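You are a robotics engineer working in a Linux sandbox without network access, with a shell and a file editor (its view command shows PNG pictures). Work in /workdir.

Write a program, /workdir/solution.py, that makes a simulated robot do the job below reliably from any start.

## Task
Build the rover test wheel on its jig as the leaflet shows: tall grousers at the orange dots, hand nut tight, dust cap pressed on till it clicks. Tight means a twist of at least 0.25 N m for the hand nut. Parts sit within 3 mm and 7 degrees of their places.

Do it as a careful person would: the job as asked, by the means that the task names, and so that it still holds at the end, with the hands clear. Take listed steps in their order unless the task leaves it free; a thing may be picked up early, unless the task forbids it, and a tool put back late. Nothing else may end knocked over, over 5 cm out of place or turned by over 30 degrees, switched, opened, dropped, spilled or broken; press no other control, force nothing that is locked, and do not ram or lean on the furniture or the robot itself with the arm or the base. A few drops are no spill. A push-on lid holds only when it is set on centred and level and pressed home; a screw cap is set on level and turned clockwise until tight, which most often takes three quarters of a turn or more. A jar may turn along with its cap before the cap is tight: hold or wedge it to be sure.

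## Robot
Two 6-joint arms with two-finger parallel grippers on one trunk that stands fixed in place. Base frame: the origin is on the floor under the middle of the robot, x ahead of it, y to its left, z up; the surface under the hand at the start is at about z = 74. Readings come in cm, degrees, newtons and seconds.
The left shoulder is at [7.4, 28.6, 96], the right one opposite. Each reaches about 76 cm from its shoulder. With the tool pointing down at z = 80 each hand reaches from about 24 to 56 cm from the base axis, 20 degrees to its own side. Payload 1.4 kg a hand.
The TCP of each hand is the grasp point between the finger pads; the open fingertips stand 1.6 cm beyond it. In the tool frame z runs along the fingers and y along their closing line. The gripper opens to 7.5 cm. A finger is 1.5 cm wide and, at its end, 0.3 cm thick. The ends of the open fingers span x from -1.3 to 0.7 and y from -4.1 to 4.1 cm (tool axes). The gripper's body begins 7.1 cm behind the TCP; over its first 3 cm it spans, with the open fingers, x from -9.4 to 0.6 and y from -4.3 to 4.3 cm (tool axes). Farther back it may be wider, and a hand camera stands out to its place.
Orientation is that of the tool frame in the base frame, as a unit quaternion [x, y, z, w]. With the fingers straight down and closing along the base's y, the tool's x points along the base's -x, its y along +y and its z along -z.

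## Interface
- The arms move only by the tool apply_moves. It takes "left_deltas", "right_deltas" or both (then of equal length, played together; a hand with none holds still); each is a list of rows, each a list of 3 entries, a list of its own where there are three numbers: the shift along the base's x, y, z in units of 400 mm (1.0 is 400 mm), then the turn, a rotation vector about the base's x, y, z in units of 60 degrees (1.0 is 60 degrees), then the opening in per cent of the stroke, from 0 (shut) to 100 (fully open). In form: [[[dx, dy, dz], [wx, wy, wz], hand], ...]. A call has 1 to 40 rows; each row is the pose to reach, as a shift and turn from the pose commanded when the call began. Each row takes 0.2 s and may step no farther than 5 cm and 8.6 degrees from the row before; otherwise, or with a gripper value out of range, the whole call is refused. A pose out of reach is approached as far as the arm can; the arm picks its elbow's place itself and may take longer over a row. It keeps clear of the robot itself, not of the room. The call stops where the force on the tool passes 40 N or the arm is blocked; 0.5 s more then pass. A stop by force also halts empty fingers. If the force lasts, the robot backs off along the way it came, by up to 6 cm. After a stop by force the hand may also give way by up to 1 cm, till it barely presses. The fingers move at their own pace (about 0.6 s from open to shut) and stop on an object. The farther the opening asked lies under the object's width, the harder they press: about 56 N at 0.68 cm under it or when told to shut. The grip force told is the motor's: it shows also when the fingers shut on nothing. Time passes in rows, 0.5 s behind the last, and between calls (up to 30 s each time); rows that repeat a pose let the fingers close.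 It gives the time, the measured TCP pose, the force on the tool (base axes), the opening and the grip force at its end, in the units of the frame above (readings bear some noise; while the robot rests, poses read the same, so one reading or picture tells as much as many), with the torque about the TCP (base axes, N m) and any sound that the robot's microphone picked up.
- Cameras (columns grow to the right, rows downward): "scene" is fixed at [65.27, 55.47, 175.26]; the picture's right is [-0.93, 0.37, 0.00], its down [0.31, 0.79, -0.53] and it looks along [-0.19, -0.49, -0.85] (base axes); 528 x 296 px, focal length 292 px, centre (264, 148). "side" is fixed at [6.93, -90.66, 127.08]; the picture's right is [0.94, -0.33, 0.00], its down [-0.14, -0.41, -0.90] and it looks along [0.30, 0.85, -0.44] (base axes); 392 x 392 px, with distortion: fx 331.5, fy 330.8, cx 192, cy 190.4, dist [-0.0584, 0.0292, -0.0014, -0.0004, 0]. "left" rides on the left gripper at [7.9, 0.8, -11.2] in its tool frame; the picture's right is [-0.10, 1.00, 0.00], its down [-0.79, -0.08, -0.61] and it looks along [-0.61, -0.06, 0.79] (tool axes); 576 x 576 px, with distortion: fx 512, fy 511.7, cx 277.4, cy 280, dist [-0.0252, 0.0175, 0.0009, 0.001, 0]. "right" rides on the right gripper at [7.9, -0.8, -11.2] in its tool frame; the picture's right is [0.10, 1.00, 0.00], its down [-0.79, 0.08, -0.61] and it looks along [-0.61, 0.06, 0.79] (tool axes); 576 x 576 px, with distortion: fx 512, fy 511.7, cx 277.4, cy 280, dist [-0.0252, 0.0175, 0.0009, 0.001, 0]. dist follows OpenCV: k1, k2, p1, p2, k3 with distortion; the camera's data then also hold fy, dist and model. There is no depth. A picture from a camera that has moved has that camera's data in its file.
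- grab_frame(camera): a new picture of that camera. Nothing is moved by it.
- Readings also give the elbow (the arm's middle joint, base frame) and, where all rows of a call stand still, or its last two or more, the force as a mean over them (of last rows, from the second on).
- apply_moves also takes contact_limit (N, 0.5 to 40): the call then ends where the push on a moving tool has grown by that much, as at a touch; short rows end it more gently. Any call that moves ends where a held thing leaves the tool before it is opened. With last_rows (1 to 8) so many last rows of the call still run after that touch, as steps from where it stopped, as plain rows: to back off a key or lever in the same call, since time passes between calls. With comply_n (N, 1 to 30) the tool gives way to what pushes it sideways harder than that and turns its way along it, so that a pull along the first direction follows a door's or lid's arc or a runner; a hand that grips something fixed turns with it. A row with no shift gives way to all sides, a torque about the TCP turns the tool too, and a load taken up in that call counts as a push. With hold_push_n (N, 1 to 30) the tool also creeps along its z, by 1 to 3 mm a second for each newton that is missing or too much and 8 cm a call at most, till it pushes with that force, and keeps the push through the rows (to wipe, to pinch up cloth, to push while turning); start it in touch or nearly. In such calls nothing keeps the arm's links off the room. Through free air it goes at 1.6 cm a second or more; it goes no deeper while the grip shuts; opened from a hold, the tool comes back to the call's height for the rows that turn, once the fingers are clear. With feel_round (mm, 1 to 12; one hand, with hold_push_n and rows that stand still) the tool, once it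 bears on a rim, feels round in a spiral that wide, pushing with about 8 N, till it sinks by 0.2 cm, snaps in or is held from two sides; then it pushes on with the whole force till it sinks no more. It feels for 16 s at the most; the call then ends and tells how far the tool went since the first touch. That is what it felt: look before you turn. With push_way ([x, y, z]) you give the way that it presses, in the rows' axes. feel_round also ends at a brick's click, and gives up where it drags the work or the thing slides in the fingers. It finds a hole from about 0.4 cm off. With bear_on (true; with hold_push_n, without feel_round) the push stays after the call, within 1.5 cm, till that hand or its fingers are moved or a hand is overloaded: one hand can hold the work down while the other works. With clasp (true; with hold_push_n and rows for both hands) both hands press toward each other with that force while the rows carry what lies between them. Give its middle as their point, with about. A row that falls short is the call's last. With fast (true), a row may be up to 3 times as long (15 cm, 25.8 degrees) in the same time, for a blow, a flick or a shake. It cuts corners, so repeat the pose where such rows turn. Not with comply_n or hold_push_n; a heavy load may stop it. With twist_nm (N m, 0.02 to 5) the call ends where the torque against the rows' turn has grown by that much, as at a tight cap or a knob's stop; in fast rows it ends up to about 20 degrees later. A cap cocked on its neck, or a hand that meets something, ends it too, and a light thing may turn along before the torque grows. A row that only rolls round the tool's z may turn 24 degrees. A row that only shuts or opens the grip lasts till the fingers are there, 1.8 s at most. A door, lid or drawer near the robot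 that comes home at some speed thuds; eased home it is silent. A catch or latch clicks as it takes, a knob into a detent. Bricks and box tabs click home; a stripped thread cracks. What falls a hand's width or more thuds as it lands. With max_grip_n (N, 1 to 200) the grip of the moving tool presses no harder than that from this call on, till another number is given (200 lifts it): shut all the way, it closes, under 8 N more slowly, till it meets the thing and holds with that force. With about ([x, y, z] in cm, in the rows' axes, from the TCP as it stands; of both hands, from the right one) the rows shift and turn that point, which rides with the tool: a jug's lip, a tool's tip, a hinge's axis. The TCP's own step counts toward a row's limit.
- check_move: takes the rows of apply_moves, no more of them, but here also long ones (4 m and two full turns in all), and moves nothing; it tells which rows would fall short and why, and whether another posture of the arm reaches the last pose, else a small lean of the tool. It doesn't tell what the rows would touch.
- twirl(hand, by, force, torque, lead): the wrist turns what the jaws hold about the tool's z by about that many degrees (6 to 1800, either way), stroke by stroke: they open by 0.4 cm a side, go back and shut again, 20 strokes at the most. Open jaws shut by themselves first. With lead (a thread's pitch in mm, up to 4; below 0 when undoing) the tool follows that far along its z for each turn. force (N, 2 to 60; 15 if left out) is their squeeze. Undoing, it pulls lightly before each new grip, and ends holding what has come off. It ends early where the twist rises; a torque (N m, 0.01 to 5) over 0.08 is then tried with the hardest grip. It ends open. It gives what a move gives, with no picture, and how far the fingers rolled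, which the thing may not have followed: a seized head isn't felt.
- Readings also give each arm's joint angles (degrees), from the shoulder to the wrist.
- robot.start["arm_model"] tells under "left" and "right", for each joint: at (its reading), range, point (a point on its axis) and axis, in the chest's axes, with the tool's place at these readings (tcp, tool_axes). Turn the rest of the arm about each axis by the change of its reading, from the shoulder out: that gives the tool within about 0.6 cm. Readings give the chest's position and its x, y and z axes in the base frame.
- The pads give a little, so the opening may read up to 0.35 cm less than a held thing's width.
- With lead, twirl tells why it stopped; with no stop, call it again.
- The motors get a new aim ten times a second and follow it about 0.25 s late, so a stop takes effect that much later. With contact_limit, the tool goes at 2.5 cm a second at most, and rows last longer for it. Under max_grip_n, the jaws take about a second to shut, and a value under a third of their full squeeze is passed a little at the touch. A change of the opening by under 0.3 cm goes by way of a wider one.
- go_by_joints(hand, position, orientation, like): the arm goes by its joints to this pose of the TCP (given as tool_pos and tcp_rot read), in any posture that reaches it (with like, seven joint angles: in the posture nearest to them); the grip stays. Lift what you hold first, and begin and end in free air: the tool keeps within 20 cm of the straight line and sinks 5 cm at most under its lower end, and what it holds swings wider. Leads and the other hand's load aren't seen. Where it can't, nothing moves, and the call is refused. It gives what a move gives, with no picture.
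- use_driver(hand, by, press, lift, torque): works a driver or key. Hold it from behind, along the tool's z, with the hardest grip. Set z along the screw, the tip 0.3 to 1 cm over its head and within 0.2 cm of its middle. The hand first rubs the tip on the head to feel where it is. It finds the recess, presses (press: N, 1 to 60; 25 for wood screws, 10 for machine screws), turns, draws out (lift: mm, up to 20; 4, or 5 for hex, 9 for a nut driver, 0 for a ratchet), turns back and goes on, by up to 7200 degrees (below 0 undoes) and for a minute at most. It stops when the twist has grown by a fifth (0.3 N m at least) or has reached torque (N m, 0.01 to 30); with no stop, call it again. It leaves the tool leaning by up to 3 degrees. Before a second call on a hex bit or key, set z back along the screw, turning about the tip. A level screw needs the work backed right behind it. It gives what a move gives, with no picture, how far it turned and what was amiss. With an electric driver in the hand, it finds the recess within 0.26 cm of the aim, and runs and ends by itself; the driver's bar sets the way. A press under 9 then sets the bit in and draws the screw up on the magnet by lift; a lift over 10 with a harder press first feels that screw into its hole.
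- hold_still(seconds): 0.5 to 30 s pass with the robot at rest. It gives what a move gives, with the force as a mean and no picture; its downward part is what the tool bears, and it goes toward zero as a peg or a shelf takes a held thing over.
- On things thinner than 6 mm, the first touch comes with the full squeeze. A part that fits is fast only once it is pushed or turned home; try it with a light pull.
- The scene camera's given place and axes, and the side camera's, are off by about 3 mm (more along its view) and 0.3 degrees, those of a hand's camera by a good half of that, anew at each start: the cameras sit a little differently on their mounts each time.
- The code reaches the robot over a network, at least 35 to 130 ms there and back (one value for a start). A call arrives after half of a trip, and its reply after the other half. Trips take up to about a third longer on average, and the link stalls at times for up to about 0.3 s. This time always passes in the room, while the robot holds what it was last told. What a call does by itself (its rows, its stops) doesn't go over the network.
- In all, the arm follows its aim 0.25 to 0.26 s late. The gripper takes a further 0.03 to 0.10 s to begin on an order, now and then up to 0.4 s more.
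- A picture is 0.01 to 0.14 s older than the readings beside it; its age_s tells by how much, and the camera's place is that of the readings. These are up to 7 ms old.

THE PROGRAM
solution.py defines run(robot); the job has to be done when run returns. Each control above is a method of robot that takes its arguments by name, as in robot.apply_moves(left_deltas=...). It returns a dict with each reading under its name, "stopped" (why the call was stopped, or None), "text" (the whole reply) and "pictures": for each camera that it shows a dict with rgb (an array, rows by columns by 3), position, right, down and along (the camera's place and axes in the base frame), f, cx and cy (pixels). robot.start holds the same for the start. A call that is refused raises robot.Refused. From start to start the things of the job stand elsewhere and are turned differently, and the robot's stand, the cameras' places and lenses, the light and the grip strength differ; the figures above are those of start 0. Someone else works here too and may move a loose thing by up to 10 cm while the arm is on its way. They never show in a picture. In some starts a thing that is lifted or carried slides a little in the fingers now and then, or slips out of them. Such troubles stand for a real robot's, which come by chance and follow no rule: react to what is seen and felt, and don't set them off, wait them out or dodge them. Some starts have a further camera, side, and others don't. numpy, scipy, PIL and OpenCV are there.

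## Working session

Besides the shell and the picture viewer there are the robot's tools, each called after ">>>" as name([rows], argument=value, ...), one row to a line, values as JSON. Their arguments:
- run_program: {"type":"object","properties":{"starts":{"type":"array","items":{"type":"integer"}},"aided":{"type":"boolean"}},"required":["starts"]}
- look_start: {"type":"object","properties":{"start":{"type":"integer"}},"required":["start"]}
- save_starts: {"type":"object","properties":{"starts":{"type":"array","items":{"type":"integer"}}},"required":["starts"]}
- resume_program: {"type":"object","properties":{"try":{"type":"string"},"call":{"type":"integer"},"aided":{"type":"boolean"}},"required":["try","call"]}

Start 0 reads:
time: 0.0
left_tool_pos: [27.03, 3.69, 101.16]
left_tcp_rot: [0.002, 1.0, -0.003, 0.0]
left_ft_force: [0.1, 0.4, 0.5]
left_ft_torque: [-0.02, -0.01, -0.01]
left_grip_width: 7.5
left_grip_force: 0.0
left_joint angles: [45.9, 21.5, 0.0, 71.7, 86.5, 89.7, 45.7]
left_elbow: [14.11, 21.61, 120.63]
right_tool_pos: [29.39, -15.68, 101.07]
right_tcp_rot: [-0.002, 1.0, 0.002, -0.001]
right_ft_force: [-0.5, -0.8, 0.0]
right_ft_torque: [0.01, -0.01, -0.02]
right_grip_width: 7.5
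right_grip_force: 0.1
right_joint angles: [27.2, 9.2, 0.0, 87.7, 83.1, 89.8, 26.9]
right_elbow: [11.5, -27.2, 122.09]
chest position: [-0.01, 0.01, 95.98]
chest axes: [[1.0, 0.0004, 0.0], [-0.0004, 1.0, 0.0], [0.0, 0.0, 1.0]]
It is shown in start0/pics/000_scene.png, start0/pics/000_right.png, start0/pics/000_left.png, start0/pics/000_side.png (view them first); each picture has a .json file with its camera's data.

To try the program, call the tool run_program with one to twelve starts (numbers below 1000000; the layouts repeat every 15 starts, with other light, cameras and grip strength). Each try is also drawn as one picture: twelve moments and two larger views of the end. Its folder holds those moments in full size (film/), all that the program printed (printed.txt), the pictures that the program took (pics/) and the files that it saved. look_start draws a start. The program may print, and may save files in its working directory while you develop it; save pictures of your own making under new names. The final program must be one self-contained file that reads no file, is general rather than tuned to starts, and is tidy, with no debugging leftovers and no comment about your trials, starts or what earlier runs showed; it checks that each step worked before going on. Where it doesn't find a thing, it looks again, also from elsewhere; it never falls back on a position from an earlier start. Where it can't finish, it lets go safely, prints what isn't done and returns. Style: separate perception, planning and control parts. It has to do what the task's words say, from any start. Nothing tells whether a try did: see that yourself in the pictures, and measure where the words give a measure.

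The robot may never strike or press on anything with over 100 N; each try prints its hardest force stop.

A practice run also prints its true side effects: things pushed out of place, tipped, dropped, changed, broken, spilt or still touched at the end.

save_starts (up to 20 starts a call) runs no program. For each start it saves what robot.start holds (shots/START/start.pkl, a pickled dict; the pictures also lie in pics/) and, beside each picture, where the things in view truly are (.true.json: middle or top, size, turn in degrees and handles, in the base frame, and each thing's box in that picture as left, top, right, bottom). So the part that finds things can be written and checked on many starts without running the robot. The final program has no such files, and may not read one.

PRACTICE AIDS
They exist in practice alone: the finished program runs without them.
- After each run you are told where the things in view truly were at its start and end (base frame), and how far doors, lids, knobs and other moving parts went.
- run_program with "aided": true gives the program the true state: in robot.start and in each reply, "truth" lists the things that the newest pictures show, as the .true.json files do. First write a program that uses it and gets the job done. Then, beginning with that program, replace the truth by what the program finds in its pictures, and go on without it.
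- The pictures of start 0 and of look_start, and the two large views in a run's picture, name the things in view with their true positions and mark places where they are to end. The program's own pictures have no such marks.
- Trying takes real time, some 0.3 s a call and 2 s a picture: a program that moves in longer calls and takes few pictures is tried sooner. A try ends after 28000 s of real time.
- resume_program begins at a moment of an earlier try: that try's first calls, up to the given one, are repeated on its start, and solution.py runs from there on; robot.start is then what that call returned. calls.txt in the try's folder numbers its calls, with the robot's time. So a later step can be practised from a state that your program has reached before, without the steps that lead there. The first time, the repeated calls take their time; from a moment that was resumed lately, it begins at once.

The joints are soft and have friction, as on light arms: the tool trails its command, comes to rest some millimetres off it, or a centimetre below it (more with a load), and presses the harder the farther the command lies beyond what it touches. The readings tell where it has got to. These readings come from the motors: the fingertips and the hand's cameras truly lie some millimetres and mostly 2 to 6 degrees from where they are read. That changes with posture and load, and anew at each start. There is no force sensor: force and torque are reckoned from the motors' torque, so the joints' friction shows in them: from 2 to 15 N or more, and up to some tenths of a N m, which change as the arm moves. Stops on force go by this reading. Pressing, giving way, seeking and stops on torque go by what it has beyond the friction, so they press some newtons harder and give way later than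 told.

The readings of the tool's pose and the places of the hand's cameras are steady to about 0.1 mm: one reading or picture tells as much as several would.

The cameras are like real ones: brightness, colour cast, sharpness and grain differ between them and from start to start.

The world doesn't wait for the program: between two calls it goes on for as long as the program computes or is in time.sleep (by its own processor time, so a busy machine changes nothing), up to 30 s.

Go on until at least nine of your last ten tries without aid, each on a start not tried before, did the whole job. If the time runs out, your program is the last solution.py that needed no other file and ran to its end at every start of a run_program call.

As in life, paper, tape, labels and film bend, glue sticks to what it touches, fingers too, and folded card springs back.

```bash
cd /workdir; ls -laR . | head -50; cat start0/pics/*.json; nproc; free -g; python3 -c "import cv2, scipy, numpy; print(cv2.__version__, scipy.__version__, numpy.__version__)"; pip list 2>/dev/null
```

```text
.:
total 16
drwxr-xr-x  4 agent agent 4096 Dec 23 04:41 .
drwxr-xr-x 22 root  root  4096 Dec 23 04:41 ..
drwxr-xr-x  2 agent agent 4096 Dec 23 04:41 pics
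drwxr-xr-x  3 agent agent 4096 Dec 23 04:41 start0

./pics:
total 8
drwxr-xr-x 2 agent agent 4096 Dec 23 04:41 .
drwxr-xr-x 4 agent agent 4096 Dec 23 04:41 ..

./start0:
total 12
drwxr-xr-x 3 agent agent 4096 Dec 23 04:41 .
drwxr-xr-x 4 agent agent 4096 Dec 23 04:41 ..
drwxr-xr-x 2 agent agent 4096 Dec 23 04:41 pics

./start0/pics:
total 1304
drwxr-xr-x 2 agent agent   4096 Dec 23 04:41 .
drwxr-xr-x 3 agent agent   4096 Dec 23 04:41 ..
-rw-r--r-- 1 agent agent    274 Jan  1  1970 000_left.json
-rw-r--r-- 1 agent agent 385263 Jan  1  1970 000_left.png
-rw-r--r-- 1 agent agent    274 Jan  1  1970 000_right.json
-rw-r--r-- 1 agent agent 403349 Jan  1  1970 000_right.png
-rw-r--r-- 1 agent agent    195 Jan  1  1970 000_scene.json
-rw-r--r-- 1 agent agent 275926 Jan  1  1970 000_scene.png
-rw-r--r-- 1 agent agent    275 Jan  1  1970 000_side.json
-rw-r--r-- 1 agent agent 235867 Jan  1  1970 000_side.png
{"position": [19.15, 4.63, 112.27], "right": [0.1011, 0.9949, -0.0078], "down": [0.7884, -0.0753, 0.6105], "along": [0.6068, -0.0678, -0.7919], "f": 512.0, "cx": 277.4, "cy": 280.0, "fy": 511.7, "dist": [-0.0252, 0.0175, 0.0009, 0.001, 0], "model": "radial", "age_s": 0.044}{"position": [21.46, -16.54, 112.26], "right": [-0.1017, 0.9948, 0.0041], "down": [0.7889, 0.0781, 0.6096], "along": [0.6061, 0.0652, -0.7928], "f": 512.0, "cx": 277.4, "cy": 280.0, "fy": 511.7, "dist": [-0.0252, 0.0175, 0.0009, 0.001, 0], "model": "radial", "age_s": 0.022}{"position": [65.27, 55.47, 175.26], "right": [-0.9309, 0.3653, 0.0], "down": [0.3104, 0.791, -0.5273], "along": [-0.1926, -0.4908, -0.8497], "f": 291.6, "cx": 264.0, "cy": 148.0, "age_s": 0.037}{"position": [6.93, -90.66, 127.08], "right": [0.9432, -0.3324, 0.0], "down": [-0.1448, -0.4108, -0.9002], "along": [0.2992, 0.849, -0.4356], "f":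 331.5, "cx": 192.0, "cy": 190.4, "fy": 330.8, "dist": [-0.0584, 0.0292, -0.0014, -0.0004, 0], "model": "radial", "age_s": 0.064}2
               total        used        free      shared  buff/cache   available
Mem:               3           0           3           0           0           3
Swap:              0           0           0
4.12.0 1.16.1 2.3.5
```

View /workdir/start0/pics/000_scene.png

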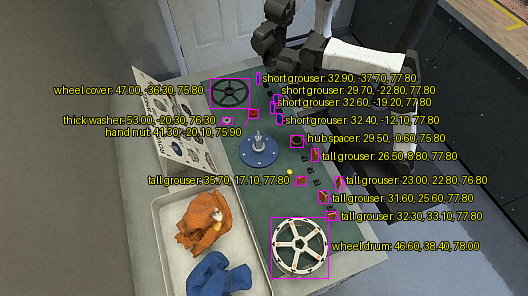

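View /workdir/start0/pics/000_right.png

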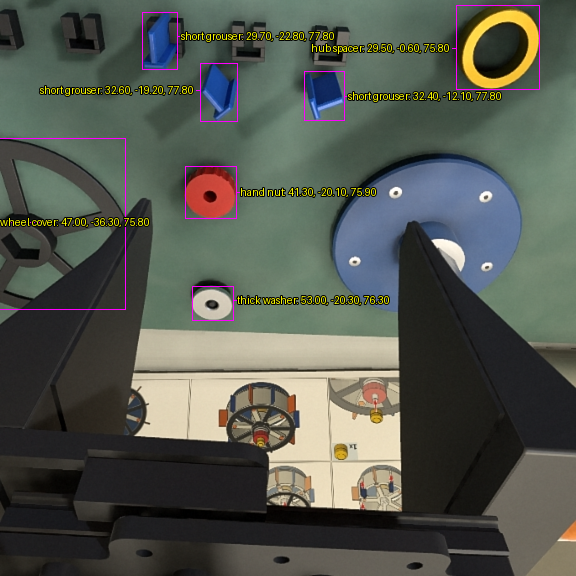

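View /workdir/start0/pics/000_left.png

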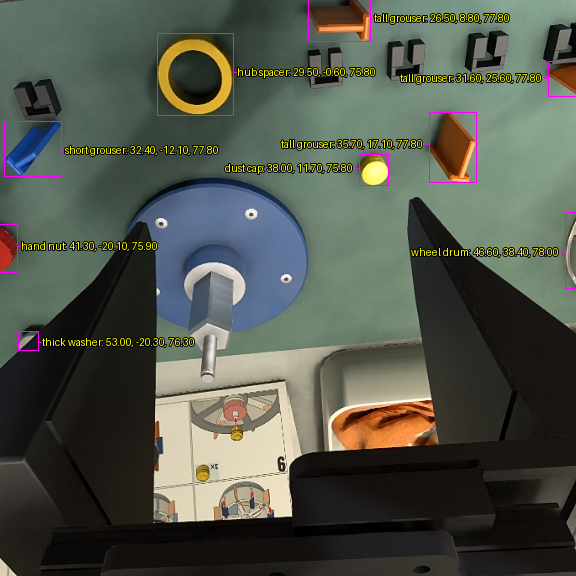

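View /workdir/start0/pics/000_side.png

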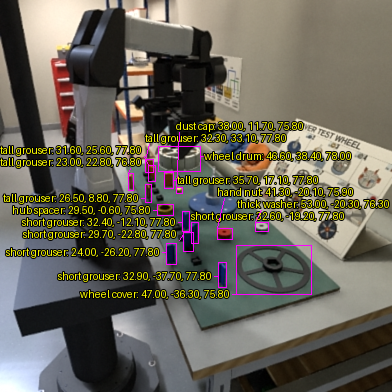

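>>> save_starts(starts=[0,1,2,3,4,5,6,7,8,9,10,11,12,13,14])

```text
shots/0: start.pkl, pics/000_scene.true.json, pics/000_right.true.json, pics/000_left.true.json, pics/000_side.true.json
shots/1: start.pkl, pics/000_scene.true.json, pics/000_right.true.json, pics/000_left.true.json, pics/000_side.true.json
shots/2: start.pkl, pics/000_scene.true.json, pics/000_right.true.json, pics/000_left.true.json, pics/000_side.true.json
shots/3: start.pkl, pics/000_scene.true.json, pics/000_right.true.json, pics/000_left.true.json, pics/000_side.true.json
shots/4: start.pkl, pics/000_scene.true.json, pics/000_right.true.json, pics/000_left.true.json, pics/000_side.true.json
shots/5: start.pkl, pics/000_scene.true.json, pics/000_right.true.json, pics/000_left.true.json, pics/000_side.true.json
shots/6: start.pkl, pics/000_scene.true.json, pics/000_right.true.json, pics/000_left.true.json, pics/000_side.true.json
shots/7: start.pkl, pics/000_scene.true.json, pics/000_right.true.json, pics/000_left.true.json, pics/000_side.true.json
shots/8: start.pkl, pics/000_scene.true.json, pics/000_right.true.json, pics/000_left.true.json, pics/000_side.true.json
shots/9: start.pkl, pics/000_scene.true.json, pics/000_right.true.json, pics/000_left.true.json, pics/000_side.true.json
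shots/10: start.pkl, pics/000_scene.true.json, pics/000_right.true.json, pics/000_left.true.json, pics/000_side.true.json
shots/11: start.pkl, pics/000_scene.true.json, pics/000_right.true.json, pics/000_left.true.json, pics/000_side.true.json
shots/12: start.pkl, pics/000_scene.true.json, pics/000_right.true.json, pics/000_left.true.json, pics/000_side.true.json
shots/13: start.pkl, pics/000_scene.true.json, pics/000_right.true.json, pics/000_left.true.json, pics/000_side.true.json
shots/14: start.pkl, pics/000_scene.true.json, pics/000_right.true.json, pics/000_left.true.json, pics/000_side.true.json
```

```bash
cd /workdir; ls -R shots/0; cat shots/0/pics/000_scene.true.json; echo; python3 -c "
import pickle
s=pickle.load(open('shots/0/start.pkl','rb'))
for k,v in s.items():
    if k=='pictures':
        for c,p in v.items(): print(c,{a:(b if a!='rgb' else b.shape) for a,b in p.items()})
    else: print(k,repr(v))
"
```

```text
shots/0:
pics
start.pkl

shots/0/pics:
000_left.json
000_left.png
000_left.true.json
000_right.json
000_right.png
000_right.true.json
000_scene.json
000_scene.png
000_scene.true.json
000_side.json
000_side.png
000_side.true.json
{"time_s": 0.0, "things": [{"name": "hub spacer", "centre": [29.5, -0.6, 75.8], "size": [5.0, 5.0, 1.6], "yaw": -131.0, "tilt": 0, "foot_top_z": [75.0, 76.6], "box": [290, 135, 303, 147]}, {"name": "wheel drum", "centre": [46.6, 38.4, 78.0], "size": [18.0, 17.4, 6.0], "yaw": -111.0, "tilt": 0, "foot_top_z": [75.0, 81.0], "box": [271, 217, 328, 278]}, {"name": "tall grouser", "centre": [26.5, 8.8, 77.8], "size": [3.0, 1.4, 5.6], "yaw": -94.0, "tilt": 0, "foot_top_z": [75.0, 80.5], "box": [311, 148, 318, 161]}, {"name": "short grouser", "centre": [32.4, -12.1, 77.8], "size": [2.1, 1.4, 5.6], "yaw": 113.0, "tilt": 0, "foot_top_z":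 [75.0, 80.5], "box": [276, 113, 282, 124]}, {"name": "tall grouser", "centre": [35.7, 17.1, 77.8], "size": [3.0, 1.4, 5.6], "yaw": 169.0, "tilt": 0, "foot_top_z": [75.0, 80.5], "box": [296, 176, 306, 185]}, {"name": "short grouser", "centre": [32.6, -19.2, 77.8], "size": [2.1, 1.4, 5.6], "yaw": -139.0, "tilt": 0, "foot_top_z": [75.0, 80.5], "box": [270, 101, 274, 113]}, {"name": "tall grouser", "centre": [23.0, 22.8, 76.8], "size": [3.0, 1.4, 5.6], "yaw": 69.0, "tilt": 0, "foot_top_z": [74.0, 79.5], "box": [335, 176, 342, 190]}, {"name": "short grouser", "centre": [29.7, -22.8, 77.8], "size": [2.1, 1.4, 5.6], "yaw": -180.0, "tilt": 0, "foot_top_z": [75.0, 80.5], "box": [273, 94, 278, 103]}, {"name": "tall grouser", "centre": [31.6, 25.6, 77.8], "size": [3.0, 1.4, 5.6], "yaw": -67.0, "tilt": 0, "foot_top_z": [75.0, 80.5], "box": [318, 190, 328, 203]}, {"name": "short grouser", "centre": [24.0, -26.2, 77.8], "size": [2.1, 1.4, 5.6], "yaw": -171.0, "tilt": 0, "foot_top_z": [75.0, 80.5]}, {"name": "tall grouser", "centre": [32.3, 33.1, 77.8], "size": [3.0, 1.4, 5.6], "yaw": -7.0, "tilt": 0, "foot_top_z": [75.0, 80.5], "box": [325, 211, 337, 220]}, {"name": "short grouser", "centre": [32.9, -37.7, 77.8], "size": [2.1, 1.4, 5.6], "yaw": -88.0, "tilt": 0, "foot_top_z": [75.0, 80.5], "box": [256, 72, 259, 84]}, {"name": "wheel cover", "centre": [47.0, -36.3, 75.8], "size": [18.0, 18.0, 1.6], "yaw": -90.0, "tilt": 0, "foot_top_z": [75.0, 76.6], "box": [210, 78, 249, 108]}, {"name": "thick washer", "centre": [53.0, -20.3, 76.3], "size": [3.8, 3.8, 0.6], "yaw": -90.0, "tilt": 0, "foot_top_z": [76.0, 76.6], "box": [222, 117, 232, 124]}, {"name": "hand nut", "centre": [41.3, -20.1, 75.9], "size": [4.0, 4.0, 1.9], "yaw": 11.0, "tilt": 0, "foot_top_z": [75.0, 76.9], "box": [248, 109,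 258, 118]}, {"name": "dust cap", "centre": [38.0, 11.7, 75.8], "size": [2.0, 2.0, 1.7], "yaw": 94.0, "tilt": 0, "foot_top_z": [75.0, 76.7]}]}
stopped None
text 'time: 0.0\nleft_tool_pos: [27.03, 3.69, 101.16]\nleft_tcp_rot: [0.002, 1.0, -0.003, 0.0]\nleft_ft_force: [0.1, 0.4, 0.5]\nleft_ft_torque: [-0.02, -0.01, -0.01]\nleft_grip_width: 7.5\nleft_grip_force: 0.0\nleft_joint angles: [45.9, 21.5, 0.0, 71.7, 86.5, 89.7, 45.7]\nleft_elbow: [14.11, 21.61, 120.63]\nright_tool_pos: [29.39, -15.68, 101.07]\nright_tcp_rot: [-0.002, 1.0, 0.002, -0.001]\nright_ft_force: [-0.5, -0.8, 0.0]\nright_ft_torque: [0.01, -0.01, -0.02]\nright_grip_width: 7.5\nright_grip_force: 0.1\nright_joint angles: [27.2, 9.2, 0.0, 87.7, 83.1, 89.8, 26.9]\nright_elbow: [11.5, -27.2, 122.09]\nchest position: [-0.01, 0.01, 95.98]\nchest axes: [[1.0, 0.0004, 0.0], [-0.0004, 1.0, 0.0], [0.0, 0.0, 1.0]]'
time 0.0
left_tool_pos [27.03, 3.69, 101.16]
left_tcp_rot [0.002, 1.0, -0.003, 0.0]
left_ft_force [0.1, 0.4, 0.5]
left_ft_torque [-0.02, -0.01, -0.01]
left_grip_width 7.5
left_grip_force 0.0
left_joint angles [45.9, 21.5, 0.0, 71.7, 86.5, 89.7, 45.7]
left_elbow [14.11, 21.61, 120.63]
right_tool_pos [29.39, -15.68, 101.07]
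right_tcp_rot [-0.002, 1.0, 0.002, -0.001]
right_ft_force [-0.5, -0.8, 0.0]
right_ft_torque [0.01, -0.01, -0.02]
right_grip_width 7.5
right_grip_force 0.1
right_joint angles [27.2, 9.2, 0.0, 87.7, 83.1, 89.8, 26.9]
right_elbow [11.5, -27.2, 122.09]
chest position [-0.01, 0.01, 95.98]
chest axes [[1.0, 0.0004, 0.0], [-0.0004, 1.0, 0.0], [0.0, 0.0, 1.0]]
scene {'position': array([ 65.27,  55.47, 175.26]), 'right': array([-0.9309,  0.3653,  0.    ]), 'down': array([ 0.3104,  0.791 , -0.5273]), 'along': array([-0.1926, -0.4908, -0.8497]), 'f': 291.6, 'cx': 264.0, 'cy': 148.0, 'age_s': 0.037, 'rgb': (296, 528, 3)}
right {'position': array([ 21.46, -16.54, 112.26]), 'right': array([-0.1017,  0.9948,  0.0041]), 'down': array([0.7889, 0.0781, 0.6096]), 'along': array([ 0.6061,  0.0652, -0.7928]), 'f': 512.0, 'cx': 277.4, 'cy': 280.0, 'fy': 511.7, 'dist': array([-0.0252,  0.0175,  0.0009,  0.001 ,  0.    ]), 'model': 'radial', 'age_s': 0.022, 'rgb': (576, 576, 3)}
left {'position': array([ 19.15,   4.63, 112.27]), 'right': array([ 0.1011,  0.9949, -0.0078]), 'down': array([ 0.7884, -0.0753,  0.6105]), 'along': array([ 0.6068, -0.0678, -0.7919]), 'f': 512.0, 'cx': 277.4, 'cy': 280.0, 'fy': 511.7, 'dist': array([-0.0252,  0.0175,  0.0009,  0.001 ,  0.    ]), 'model': 'radial', 'age_s': 0.044, 'rgb': (576, 576, 3)}
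side {'position': array([  6.93, -90.66, 127.08]), 'right': array([ 0.9432, -0.3324,  0.    ]), 'down': array([-0.1448, -0.4108, -0.9002]), 'along': array([ 0.2992,  0.849 , -0.4356]), 'f': 331.5, 'cx': 192.0, 'cy': 190.4, 'fy': 330.8, 'dist': array([-0.0584,  0.0292, -0.0014, -0.0004,  0.    ]), 'model': 'radial', 'age_s': 0.064, 'rgb': (392, 392, 3)}
arm_model {'left': {'at': [45.88, 21.54, 0.0, 71.7, 86.48, 89.67, 45.67], 'range': [[-148.0, 173.0], [-88.0, 118.0], [0.0, 0.0], [2.0, 175.0], [-88.0, 88.0], [2.0, 178.0], [-118.0, 118.0]], 'point': [[6.0, 30.0, -4.09], [7.39, 28.56, 0.0], [7.39, 28.56, 0.0], [14.14, 21.61, 24.56], [31.4, 3.8, 29.16], [34.18, 0.94, 21.78], [31.43, 3.75, 18.23]], 'axis': [[0.0, 0.0, -1.0], [0.7179, 0.6962, 0.0], [0.0, 0.0, 0.0], [0.7179, 0.6962, 0.0], [0.7179, 0.6962, 0.0], [0.6962, -0.7179, 0.0049], [0.0007, 0.0075, 1.0]], 'slides': [False, False, False, False, False, False, False], 'tcp': [27.02, 3.67, 5.14], 'tool_axes': [[-1.0, 0.0037, 0.0007], [0.0037, 1.0, -0.0075], [-0.0007, -0.0075, -1.0]]}, 'right': {'at': [27.16, 9.15, 0.0, 87.75, 83.09, 89.76, 26.94], 'range': [[-148.0, 173.0], [-88.0, 118.0], [0.0, 0.0], [2.0, 175.0], [-88.0, 88.0], [2.0, 178.0], [-118.0, 118.0]], 'point': [[6.0, -30.0, -4.09], [7.78, -29.08, 0.0], [7.78, -29.08, 0.0], [11.51, -27.17, 26.06], [33.8, -15.74, 29.08], [37.31, -13.93, 21.68], [33.79, -15.72, 18.15]], 'axis': [[0.0, 0.0, 1.0], [-0.4565, 0.8897, 0.0], [0.0, 0.0, 0.0], [-0.4565, 0.8897, 0.0], [-0.4565, 0.8897, 0.0], [-0.8897, -0.4565, -0.0002], [-0.0017, 0.0038, -1.0]], 'slides': [False, False, False, False, False, False, False], 'tcp': [29.37, -15.69, 5.05], 'tool_axes': [[-1.0, -0.0039, 0.0017], [-0.0039, 1.0, 0.0038], [-0.0017, 0.0038, -1.0]]}}
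```

```bash
cd /workdir; mkdir -p v; cat > tile.py <<'E'
import sys, cv2, numpy as np
def tile(files, out, cols, scale=1.0):
    ims=[cv2.imread(f) if isinstance(f,str) else f for f in files]
    ims=[cv2.resize(i,None,fx=scale,fy=scale,interpolation=cv2.INTER_CUBIC if scale>1 else cv2.INTER_AREA) for i in ims]
    h=max(i.shape[0] for i in ims); w=max(i.shape[1] for i in ims)
    rows=(len(ims)+cols-1)//cols
    o=np.zeros((rows*h,cols*w,3),np.uint8)
    for k,i in enumerate(ims):
        o[(k//cols)*h:(k//cols)*h+i.shape[0],(k%cols)*w:(k%cols)*w+i.shape[1]]=i
    cv2.imwrite(out,o)
if __name__=='__main__':
    tile(sys.argv[4:],sys.argv[1],int(sys.argv[2]),float(sys.argv[3]))
E
python3 tile.py v/a.png 3 1 shots/{0..14}/pics/000_scene.png
python3 tile.py v/b.png 1 3 shots/0/pics/000_scene.png
python3 - <<'E'
import json,glob
for s in range(15):
    t=json.load(open(f'shots/{s}/pics/000_scene.true.json'))['things']
    print(s, len(t), len(glob.glob(f'shots/{s}/pics/*.png')))
    print('   ', '; '.join(f"{x['name'].split()[0][:5]}{x['name'].split()[1][:3]} {x['centre'][0]:.0f},{x['centre'][1]:.0f},{x['foot_top_z'][0]:.1f} y{x['yaw']:.0f}"+(f" T{x['tilt']}" if x['tilt'] else '') for x in t))
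E
```

```text
0 16 4
    hubspa 30,-1,75.0 y-131; wheeldru 47,38,75.0 y-111; tallgro 26,9,75.0 y-94; shortgro 32,-12,75.0 y113; tallgro 36,17,75.0 y169; shortgro 33,-19,75.0 y-139; tallgro 23,23,74.0 y69; shortgro 30,-23,75.0 y-180; tallgro 32,26,75.0 y-67; shortgro 24,-26,75.0 y-171; tallgro 32,33,75.0 y-7; shortgro 33,-38,75.0 y-88; wheelcov 47,-36,75.0 y-90; thickwas 53,-20,76.0 y-90; handnut 41,-20,75.0 y11; dustcap 38,12,75.0 y94
1 16 4
    hubspa 65,22,75.0 y98; wheeldru 50,51,75.0 y166; tallgro 33,20,74.0 y-86; shortgro 36,-3,75.0 y-18; tallgro 39,24,75.0 y-180; shortgro 38,-8,75.0 y101; tallgro 45,26,75.0 y-75; shortgro 40,-13,75.0 y-180; tallgro 44,33,75.0 y-116; shortgro 31,-22,73.5 y-70 T90; tallgro 35,46,75.0 y-90; shortgro 41,-28,75.0 y23; wheelcov 53,-34,75.0 y99; thickwas 63,-10,76.0 y-90; handnut 56,-15,75.0 y18; dustcap 51,23,75.0 y172
2 16 4
    hubspa 63,8,75.0 y105; wheeldru 55,32,75.0 y92; tallgro 41,-2,75.0 y-68; shortgro 42,-10,75.0 y28; tallgro 35,4,75.0 y90; shortgro 47,-24,75.0 y25; tallgro 47,10,75.0 y-31; shortgro 44,-28,75.0 y-111; tallgro 47,18,75.0 y-57; shortgro 34,-30,75.0 y-61; tallgro 37,24,75.0 y85; shortgro 34,-39,75.0 y163; wheelcov 58,-46,75.0 y-24; thickwas 63,-25,76.0 y-90; handnut 53,-24,75.0 y162; dustcap 52,17,75.0 y107
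3 16 4
    hubspa 30,-3,75.0 y-103; wheeldru 42,36,75.0 y2; tallgro 28,5,75.0 y-136; shortgro 21,-18,73.5 y-89 T90; tallgro 33,12,75.0 y62; shortgro 21,-29,73.5 y-44 T90; tallgro 27,14,75.0 y-29; shortgro 24,-32,75.0 y-69; tallgro 35,20,75.0 y39; shortgro 22,-37,74.0 y45; tallgro 26,28,75.0 y57; shortgro 29,-43,75.0 y176; wheelcov 45,-41,75.0 y169; thickwas 53,-25,76.0 y-90; handnut 37,-24,75.0 y164; dustcap 40,14,75.0 y24
4 16 4
    hubspa 54,19,75.0 y67; wheeldru 41,41,75.0 y179; tallgro 25,7,75.0 y-51; shortgro 28,-5,75.0 y20; tallgro 26,14,75.0 y-48; shortgro 25,-10,75.0 y84; tallgro 33,21,75.0 y-7; shortgro 28,-22,75.0 y-79; tallgro 28,22,75.0 y-5; shortgro 38,-25,75.0 y-1; tallgro 29,38,75.0 y103; shortgro 27,-38,75.0 y100; wheelcov 43,-46,75.0 y-27; thickwas 53,-20,76.0 y-90; handnut 39,-18,75.0 y-31; dustcap 44,14,75.0 y-154
5 16 4
    hubspa 30,36,75.0 y-125; wheeldru 50,39,75.0 y10; tallgro 34,1,75.0 y-105; shortgro 34,-7,75.0 y44; tallgro 33,15,75.0 y-125; shortgro 38,-17,75.0 y113; tallgro 25,22,74.0 y151 T90; shortgro 32,-20,75.0 y171; tallgro 39,21,75.0 y155; shortgro 32,-26,75.0 y-139; tallgro 31,26,75.0 y-168; shortgro 32,-38,75.0 y-34; wheelcov 50,-38,75.0 y-54; thickwas 58,-20,76.0 y-90; handnut 49,-18,75.0 y24; dustcap 41,16,75.0 y15
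6 16 4
    hubspa 30,41,75.0 y11; wheeldru 47,38,75.0 y-90; tallgro 28,12,75.0 y-1; shortgro 31,-4,75.0 y8; tallgro 35,22,75.0 y31; shortgro 29,-11,75.0 y-12; tallgro 25,24,75.0 y-113; shortgro 38,-18,75.0 y114; tallgro 35,33,75.0 y-140; shortgro 35,-24,75.0 y-115; tallgro 29,35,75.0 y-180; shortgro 30,-27,75.0 y-134; wheelcov 45,-40,75.0 y-37; thickwas 53,-15,76.0 y-90; handnut 46,-20,75.0 y143; dustcap 41,18,75.0 y179
7 16 4
    hubspa 57,24,75.0 y74; wheeldru 52,43,75.0 y-90; tallgro 45,21,75.0 y-128; shortgro 26,2,73.5 y49 T90; tallgro 32,25,75.0 y-1; shortgro 33,-4,75.0 y129; tallgro 40,29,75.0 y121; shortgro 39,-17,75.0 y-73; tallgro 30,34,75.0 y-60; shortgro 31,-21,75.0 y-16; tallgro 36,43,75.0 y-24; shortgro 39,-28,75.0 y14; wheelcov 53,-30,75.0 y-75; thickwas 58,-10,76.0 y-90; handnut 46,-12,75.0 y-24; dustcap 49,26,75.0 y177
8 16 4
    hubspa 40,12,75.0 y145; wheeldru 43,35,75.0 y175; tallgro 21,4,73.5 y93 T90; shortgro 30,-7,75.0 y152; tallgro 26,12,75.0 y-18; shortgro 31,-15,75.0 y149; tallgro 35,22,75.0 y-89; shortgro 23,-24,74.0 y-167; tallgro 23,27,74.0 y70; shortgro 30,-28,75.0 y-180; tallgro 25,35,75.0 y85; shortgro 22,-30,74.0 y89; wheelcov 40,-43,75.0 y-15; thickwas 53,-20,76.0 y-90; handnut 38,-22,75.0 y138; dustcap 43,21,75.0 y-38
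9 16 4
    hubspa 57,26,75.0 y109; wheeldru 52,46,75.0 y-19; tallgro 36,12,75.0 y96; shortgro 29,-4,75.0 y-7; tallgro 41,20,75.0 y-168; shortgro 41,-9,75.0 y-82; tallgro 40,24,75.0 y128; shortgro 31,-11,75.0 y81; tallgro 33,32,75.0 y162; shortgro 25,-17,73.5 y-72 T90; tallgro 38,38,75.0 y18; shortgro 40,-17,75.0 y127; wheelcov 54,-31,75.0 y-91; thickwas 58,-10,76.0 y-90; handnut 52,-13,75.0 y-171; dustcap 46,28,75.0 y-85
10 16 4
    hubspa 56,19,75.0 y-127; wheeldru 50,37,75.0 y-51; tallgro 38,0,75.0 y-46; shortgro 36,-12,75.0 y-56; tallgro 32,9,75.0 y94; shortgro 43,-19,75.0 y163; tallgro 43,14,75.0 y-171; shortgro 25,-25,74.0 y167 T90; tallgro 42,22,75.0 y31; shortgro 33,-32,75.0 y27; tallgro 34,31,75.0 y175; shortgro 32,-43,75.0 y91; wheelcov 48,-50,75.0 y152; thickwas 58,-25,76.0 y-90; handnut 49,-21,75.0 y-31; dustcap 49,16,75.0 y15
11 16 4
    hubspa 62,19,75.0 y-169; wheeldru 57,38,75.0 y-90; tallgro 48,17,75.0 y-129; shortgro 40,1,75.0 y-142; tallgro 35,19,75.0 y-30; shortgro 37,-12,75.0 y73; tallgro 41,27,75.0 y-30; shortgro 37,-17,75.0 y16; tallgro 36,29,75.0 y-117; shortgro 33,-23,74.0 y-164; tallgro 42,46,75.0 y90; shortgro 32,-28,74.0 y-78; wheelcov 57,-41,75.0 y-147; thickwas 63,-15,76.0 y-90; handnut 54,-15,75.0 y90; dustcap 52,21,75.0 y90
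12 16 4
    hubspa 38,22,75.0 y83; wheeldru 54,38,75.0 y-90; tallgro 32,11,75.0 y-49; shortgro 36,0,75.0 y-160; tallgro 32,24,75.0 y-50; shortgro 31,-16,75.0 y130; tallgro 39,28,75.0 y13; shortgro 30,-21,75.0 y-172; tallgro 37,32,75.0 y9; shortgro 27,-25,74.0 y-179; tallgro 40,37,75.0 y93; shortgro 32,-28,75.0 y-169; wheelcov 53,-36,75.0 y-160; thickwas 58,-15,76.0 y-90; handnut 44,-17,75.0 y-4; dustcap 49,24,75.0 y55
13 16 4
    hubspa 57,12,75.0 y-92; wheeldru 52,33,75.0 y-90; tallgro 40,12,75.0 y54; shortgro 30,-9,75.0 y-47; tallgro 34,15,75.0 y55; shortgro 45,-17,75.0 y-14; tallgro 45,21,75.0 y174; shortgro 42,-21,75.0 y-51; tallgro 39,24,75.0 y27; shortgro 25,-32,74.0 y-145 T90; tallgro 30,29,75.0 y150; shortgro 32,-33,75.0 y-5; wheelcov 48,-37,75.0 y-78; thickwas 58,-20,76.0 y-90; handnut 50,-20,75.0 y90; dustcap 48,15,75.0 y102
14 16 4
    hubspa 52,32,75.0 y85; wheeldru 47,48,75.0 y-90; tallgro 28,22,75.0 y-9; shortgro 29,8,75.0 y-147; tallgro 34,31,75.0 y-74; shortgro 40,-1,75.0 y14; tallgro 29,34,75.0 y-180; shortgro 37,-6,75.0 y23; tallgro 27,38,75.0 y-70; shortgro 27,-10,75.0 y-100; tallgro 26,47,75.0 y-90; shortgro 34,-21,75.0 y-31; wheelcov 47,-21,75.0 y-90; thickwas 53,-5,76.0 y-90; handnut 47,-5,75.0 y92; dustcap 42,31,75.0 y90
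```

View /workdir/v/a.png

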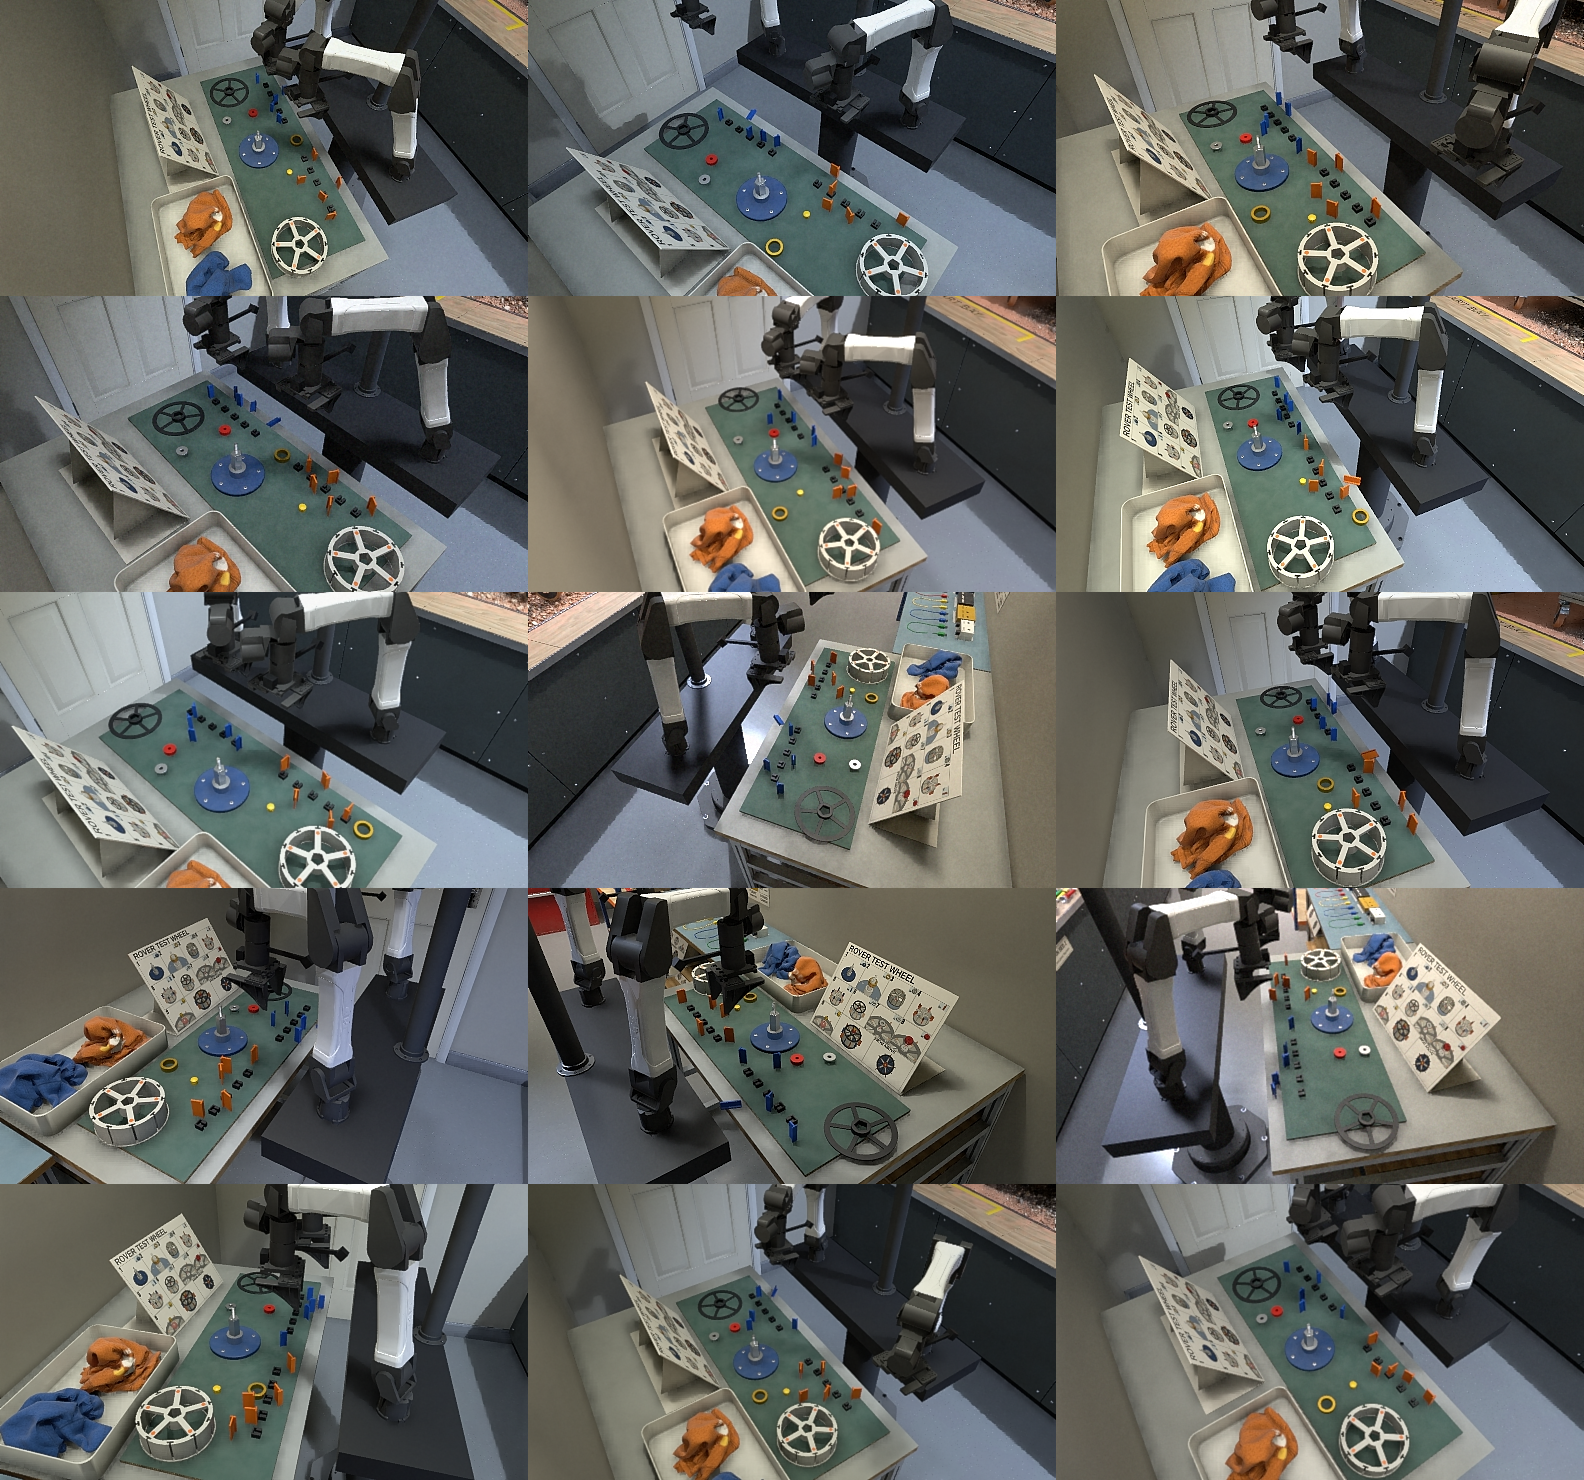

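View /workdir/v/b.png

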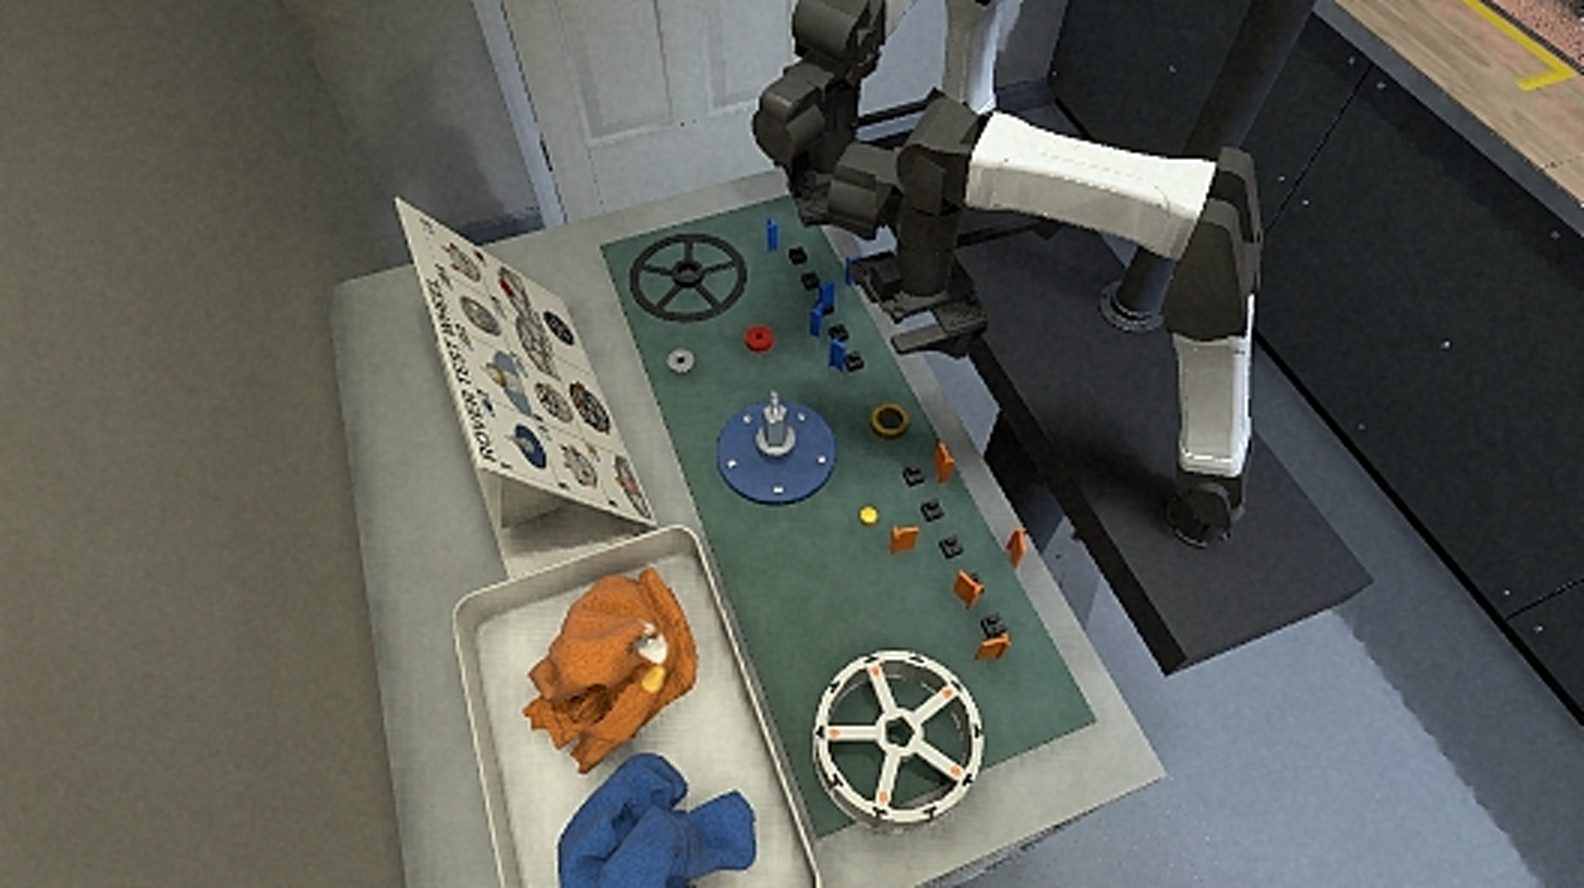

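```bash
cd /workdir; python3 tile.py v/a.png 3 0.9 shots/{1,3,8}/pics/000_left.png shots/{1,3,8}/pics/000_right.png shots/{5,10,13}/pics/000_right.png
python3 - <<'E'
import json,glob,pickle
for s in range(15):
    t=json.load(open(f'shots/{s}/pics/000_scene.true.json'))['things']
    for x in t:
        if x['tilt']: print(s,x)
    st=pickle.load(open(f'shots/{s}/start.pkl','rb'))
    print(s, st['left_tool_pos'], st['right_tool_pos'], st['chest position'], st['chest axes'][0], {c:(p['rgb'].shape[:2],p['f']) for c,p in st['pictures'].items()}, st['pictures']['scene']['position'])
E
```

```text
0 [27.03, 3.69, 101.16] [29.39, -15.68, 101.07] [-0.01, 0.01, 95.98] [1.0, 0.0004, 0.0] {'scene': ((296, 528), 291.6), 'right': ((576, 576), 512.0), 'left': ((576, 576), 512.0), 'side': ((392, 392), 331.5)} [ 65.27  55.47 175.26]
1 {'name': 'short grouser', 'centre': [31.0, -21.5, 74.5], 'size': [2.1, 1.4, 5.6], 'yaw': -70.0, 'tilt': 90, 'foot_top_z': [73.5, 75.5], 'box': [218, 109, 229, 121]}
1 [28.28, 17.65, 101.1] [27.31, -44.69, 100.8] [-0.01, 0.01, 95.98] [1.0, 0.0004, 0.0] {'scene': ((296, 528), 356.7), 'right': ((576, 576), 512.0), 'left': ((576, 576), 512.0), 'side': ((392, 392), 385.3)} [ 94.34  54.95 171.54]
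2 [28.45, 42.73, 100.9] [32.26, -22.72, 101.1] [-0.01, 0.01, 95.99] [1.0, 0.0, 0.0] {'scene': ((296, 528), 370.4), 'right': ((576, 576), 512.0), 'left': ((576, 576), 512.0), 'side': ((392, 392), 495.2)} [ 83.84  72.43 149.52]
3 {'name': 'short grouser', 'centre': [20.7, -18.0, 74.5], 'size': [2.1, 1.4, 5.6], 'yaw': -89.0, 'tilt': 90, 'foot_top_z': [73.5, 75.5], 'box': [266, 121, 281, 132]}
3 {'name': 'short grouser', 'centre': [20.7, -28.9, 74.5], 'size': [2.1, 1.4, 5.6], 'yaw': -44.0, 'tilt': 90, 'foot_top_z': [73.5, 75.5], 'box': [250, 104, 257, 116]}
3 [26.93, 4.7, 101.15] [31.35, -23.96, 101.07] [0.0, 0.0, 95.99] [1.0, 0.0, 0.0] {'scene': ((296, 528), 370.2), 'right': ((576, 576), 512.0), 'left': ((576, 576), 512.0), 'side': ((392, 392), 291.8)} [ 86.96  51.18 160.68]
4 [26.15, 7.57, 101.1] [29.44, -15.58, 101.05] [0.01, 0.01, 96.01] [1.0, 0.0004, 0.0] {'scene': ((296, 528), 406.6), 'right': ((576, 576), 512.0), 'left': ((576, 576), 512.0), 'side': ((392, 392), 506.7)} [ 85.45  93.2  183.28]
5 {'name': 'tall grouser', 'centre': [25.4, 21.5, 75.5], 'size': [3.0, 1.4, 5.6], 'yaw': 151.0, 'tilt': 90, 'foot_top_z': [74.0, 77.0], 'box': [287, 179, 305, 189]}
5 [25.62, 9.67, 101.06] [30.22, -14.1, 101.05] [0.01, 0.01, 96.01] [1.0, 0.0004, 0.0] {'scene': ((296, 528), 319.7), 'right': ((576, 576), 512.0), 'left': ((576, 576), 512.0), 'side': ((392, 392), 490.6)} [ 61.48  78.02 159.17]
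6 [25.22, 10.36, 101.06] [25.44, -10.08, 101.0] [0.0, -0.0, 96.0] [1.0, 0.0004, 0.0] {'scene': ((296, 528), 374.3), 'right': ((576, 576), 512.0), 'left': ((576, 576), 512.0), 'side': ((392, 392), 411.3)} [ 85.47  55.43 163.39]
7 {'name': 'short grouser', 'centre': [26.2, 1.8, 74.5], 'size': [2.1, 1.4, 5.6], 'yaw': 49.0, 'tilt': 90, 'foot_top_z': [73.5, 75.5], 'box': [245, 123, 256, 134]}
7 [24.22, 48.39, 100.84] [25.51, -9.61, 101.06] [0.01, 0.01, 95.99] [1.0, 0.0, 0.0] {'scene': ((296, 528), 302.2), 'right': ((576, 576), 512.0), 'left': ((576, 576), 512.0), 'side': ((392, 392), 345.8)} [ 58.3  -72.11 157.78]
8 {'name': 'tall grouser', 'centre': [20.9, 3.8, 74.5], 'size': [3.0, 1.4, 5.6], 'yaw': 93.0, 'tilt': 90, 'foot_top_z': [73.5, 75.4], 'box': [305, 157, 323, 168]}
8 [25.99, 8.14, 101.08] [30.66, -13.24, 101.09] [0.0, -0.0, 96.01] [1.0, 0.0004, 0.0] {'scene': ((296, 528), 322.7), 'right': ((576, 576), 512.0), 'left': ((576, 576), 512.0), 'side': ((392, 392), 397.8)} [ 64.46  74.89 146.73]
9 {'name': 'short grouser', 'centre': [25.3, -17.2, 74.5], 'size': [2.1, 1.4, 5.6], 'yaw': -72.0, 'tilt': 90, 'foot_top_z': [73.5, 75.5]}
9 [28.79, 16.67, 101.05] [28.11, -43.69, 100.82] [0.01, -0.01, 96.0] [1.0, 0.0, 0.0] {'scene': ((296, 528), 365.1), 'right': ((576, 576), 512.0), 'left': ((576, 576), 512.0), 'side': ((392, 392), 343.7)} [ -8.08  85.66 144.17]
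10 {'name': 'short grouser', 'centre': [25.3, -24.6, 75.0], 'size': [2.1, 1.4, 5.6], 'yaw': 167.0, 'tilt': 90, 'foot_top_z': [74.0, 76.1], 'box': [192, 212, 214, 222]}
10 [28.64, 42.85, 100.82] [29.42, -16.04, 101.08] [-0.0, -0.0, 95.99] [1.0, 0.0004, 0.0] {'scene': ((296, 528), 385.5), 'right': ((576, 576), 512.0), 'left': ((576, 576), 512.0), 'side': ((392, 392), 321.7)} [ -1.52 -92.16 149.37]
11 [29.03, 17.02, 101.06] [26.16, -8.06, 101.04] [0.01, -0.01, 96.0] [1.0, 0.0004, 0.0] {'scene': ((296, 528), 327.7), 'right': ((576, 576), 512.0), 'left': ((576, 576), 512.0), 'side': ((392, 392), 467.9)} [ 35.34 -88.7  155.63]
12 [30.5, 13.3, 101.04] [25.81, -9.1, 101.1] [0.0, -0.01, 95.99] [1.0, 0.0, 0.0] {'scene': ((296, 528), 365.7), 'right': ((576, 576), 512.0), 'left': ((576, 576), 512.0), 'side': ((392, 392), 381.1)} [ 19.97  88.4  146.05]
13 {'name': 'short grouser', 'centre': [25.3, -32.3, 75.0], 'size': [2.1, 1.4, 5.6], 'yaw': -145.0, 'tilt': 90, 'foot_top_z': [74.0, 76.1], 'box': [243, 102, 250, 113]}
13 [27.57, 44.28, 100.84] [28.81, -16.77, 101.06] [0.0, -0.0, 96.0] [1.0, 0.0004, 0.0] {'scene': ((296, 528), 406.6), 'right': ((576, 576), 512.0), 'left': ((576, 576), 512.0), 'side': ((392, 392), 395.7)} [ 88.83  84.15 184.45]
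14 [25.62, 21.55, 103.35] [27.23, -3.73, 101.08] [-0.02, 0.0, 96.0] [1.0, 0.0004, 0.0] {'scene': ((296, 528), 342.8), 'right': ((576, 576), 512.0), 'left': ((576, 576), 512.0), 'side': ((392, 392), 506.7)} [ 73.89  63.14 168.8 ]
```

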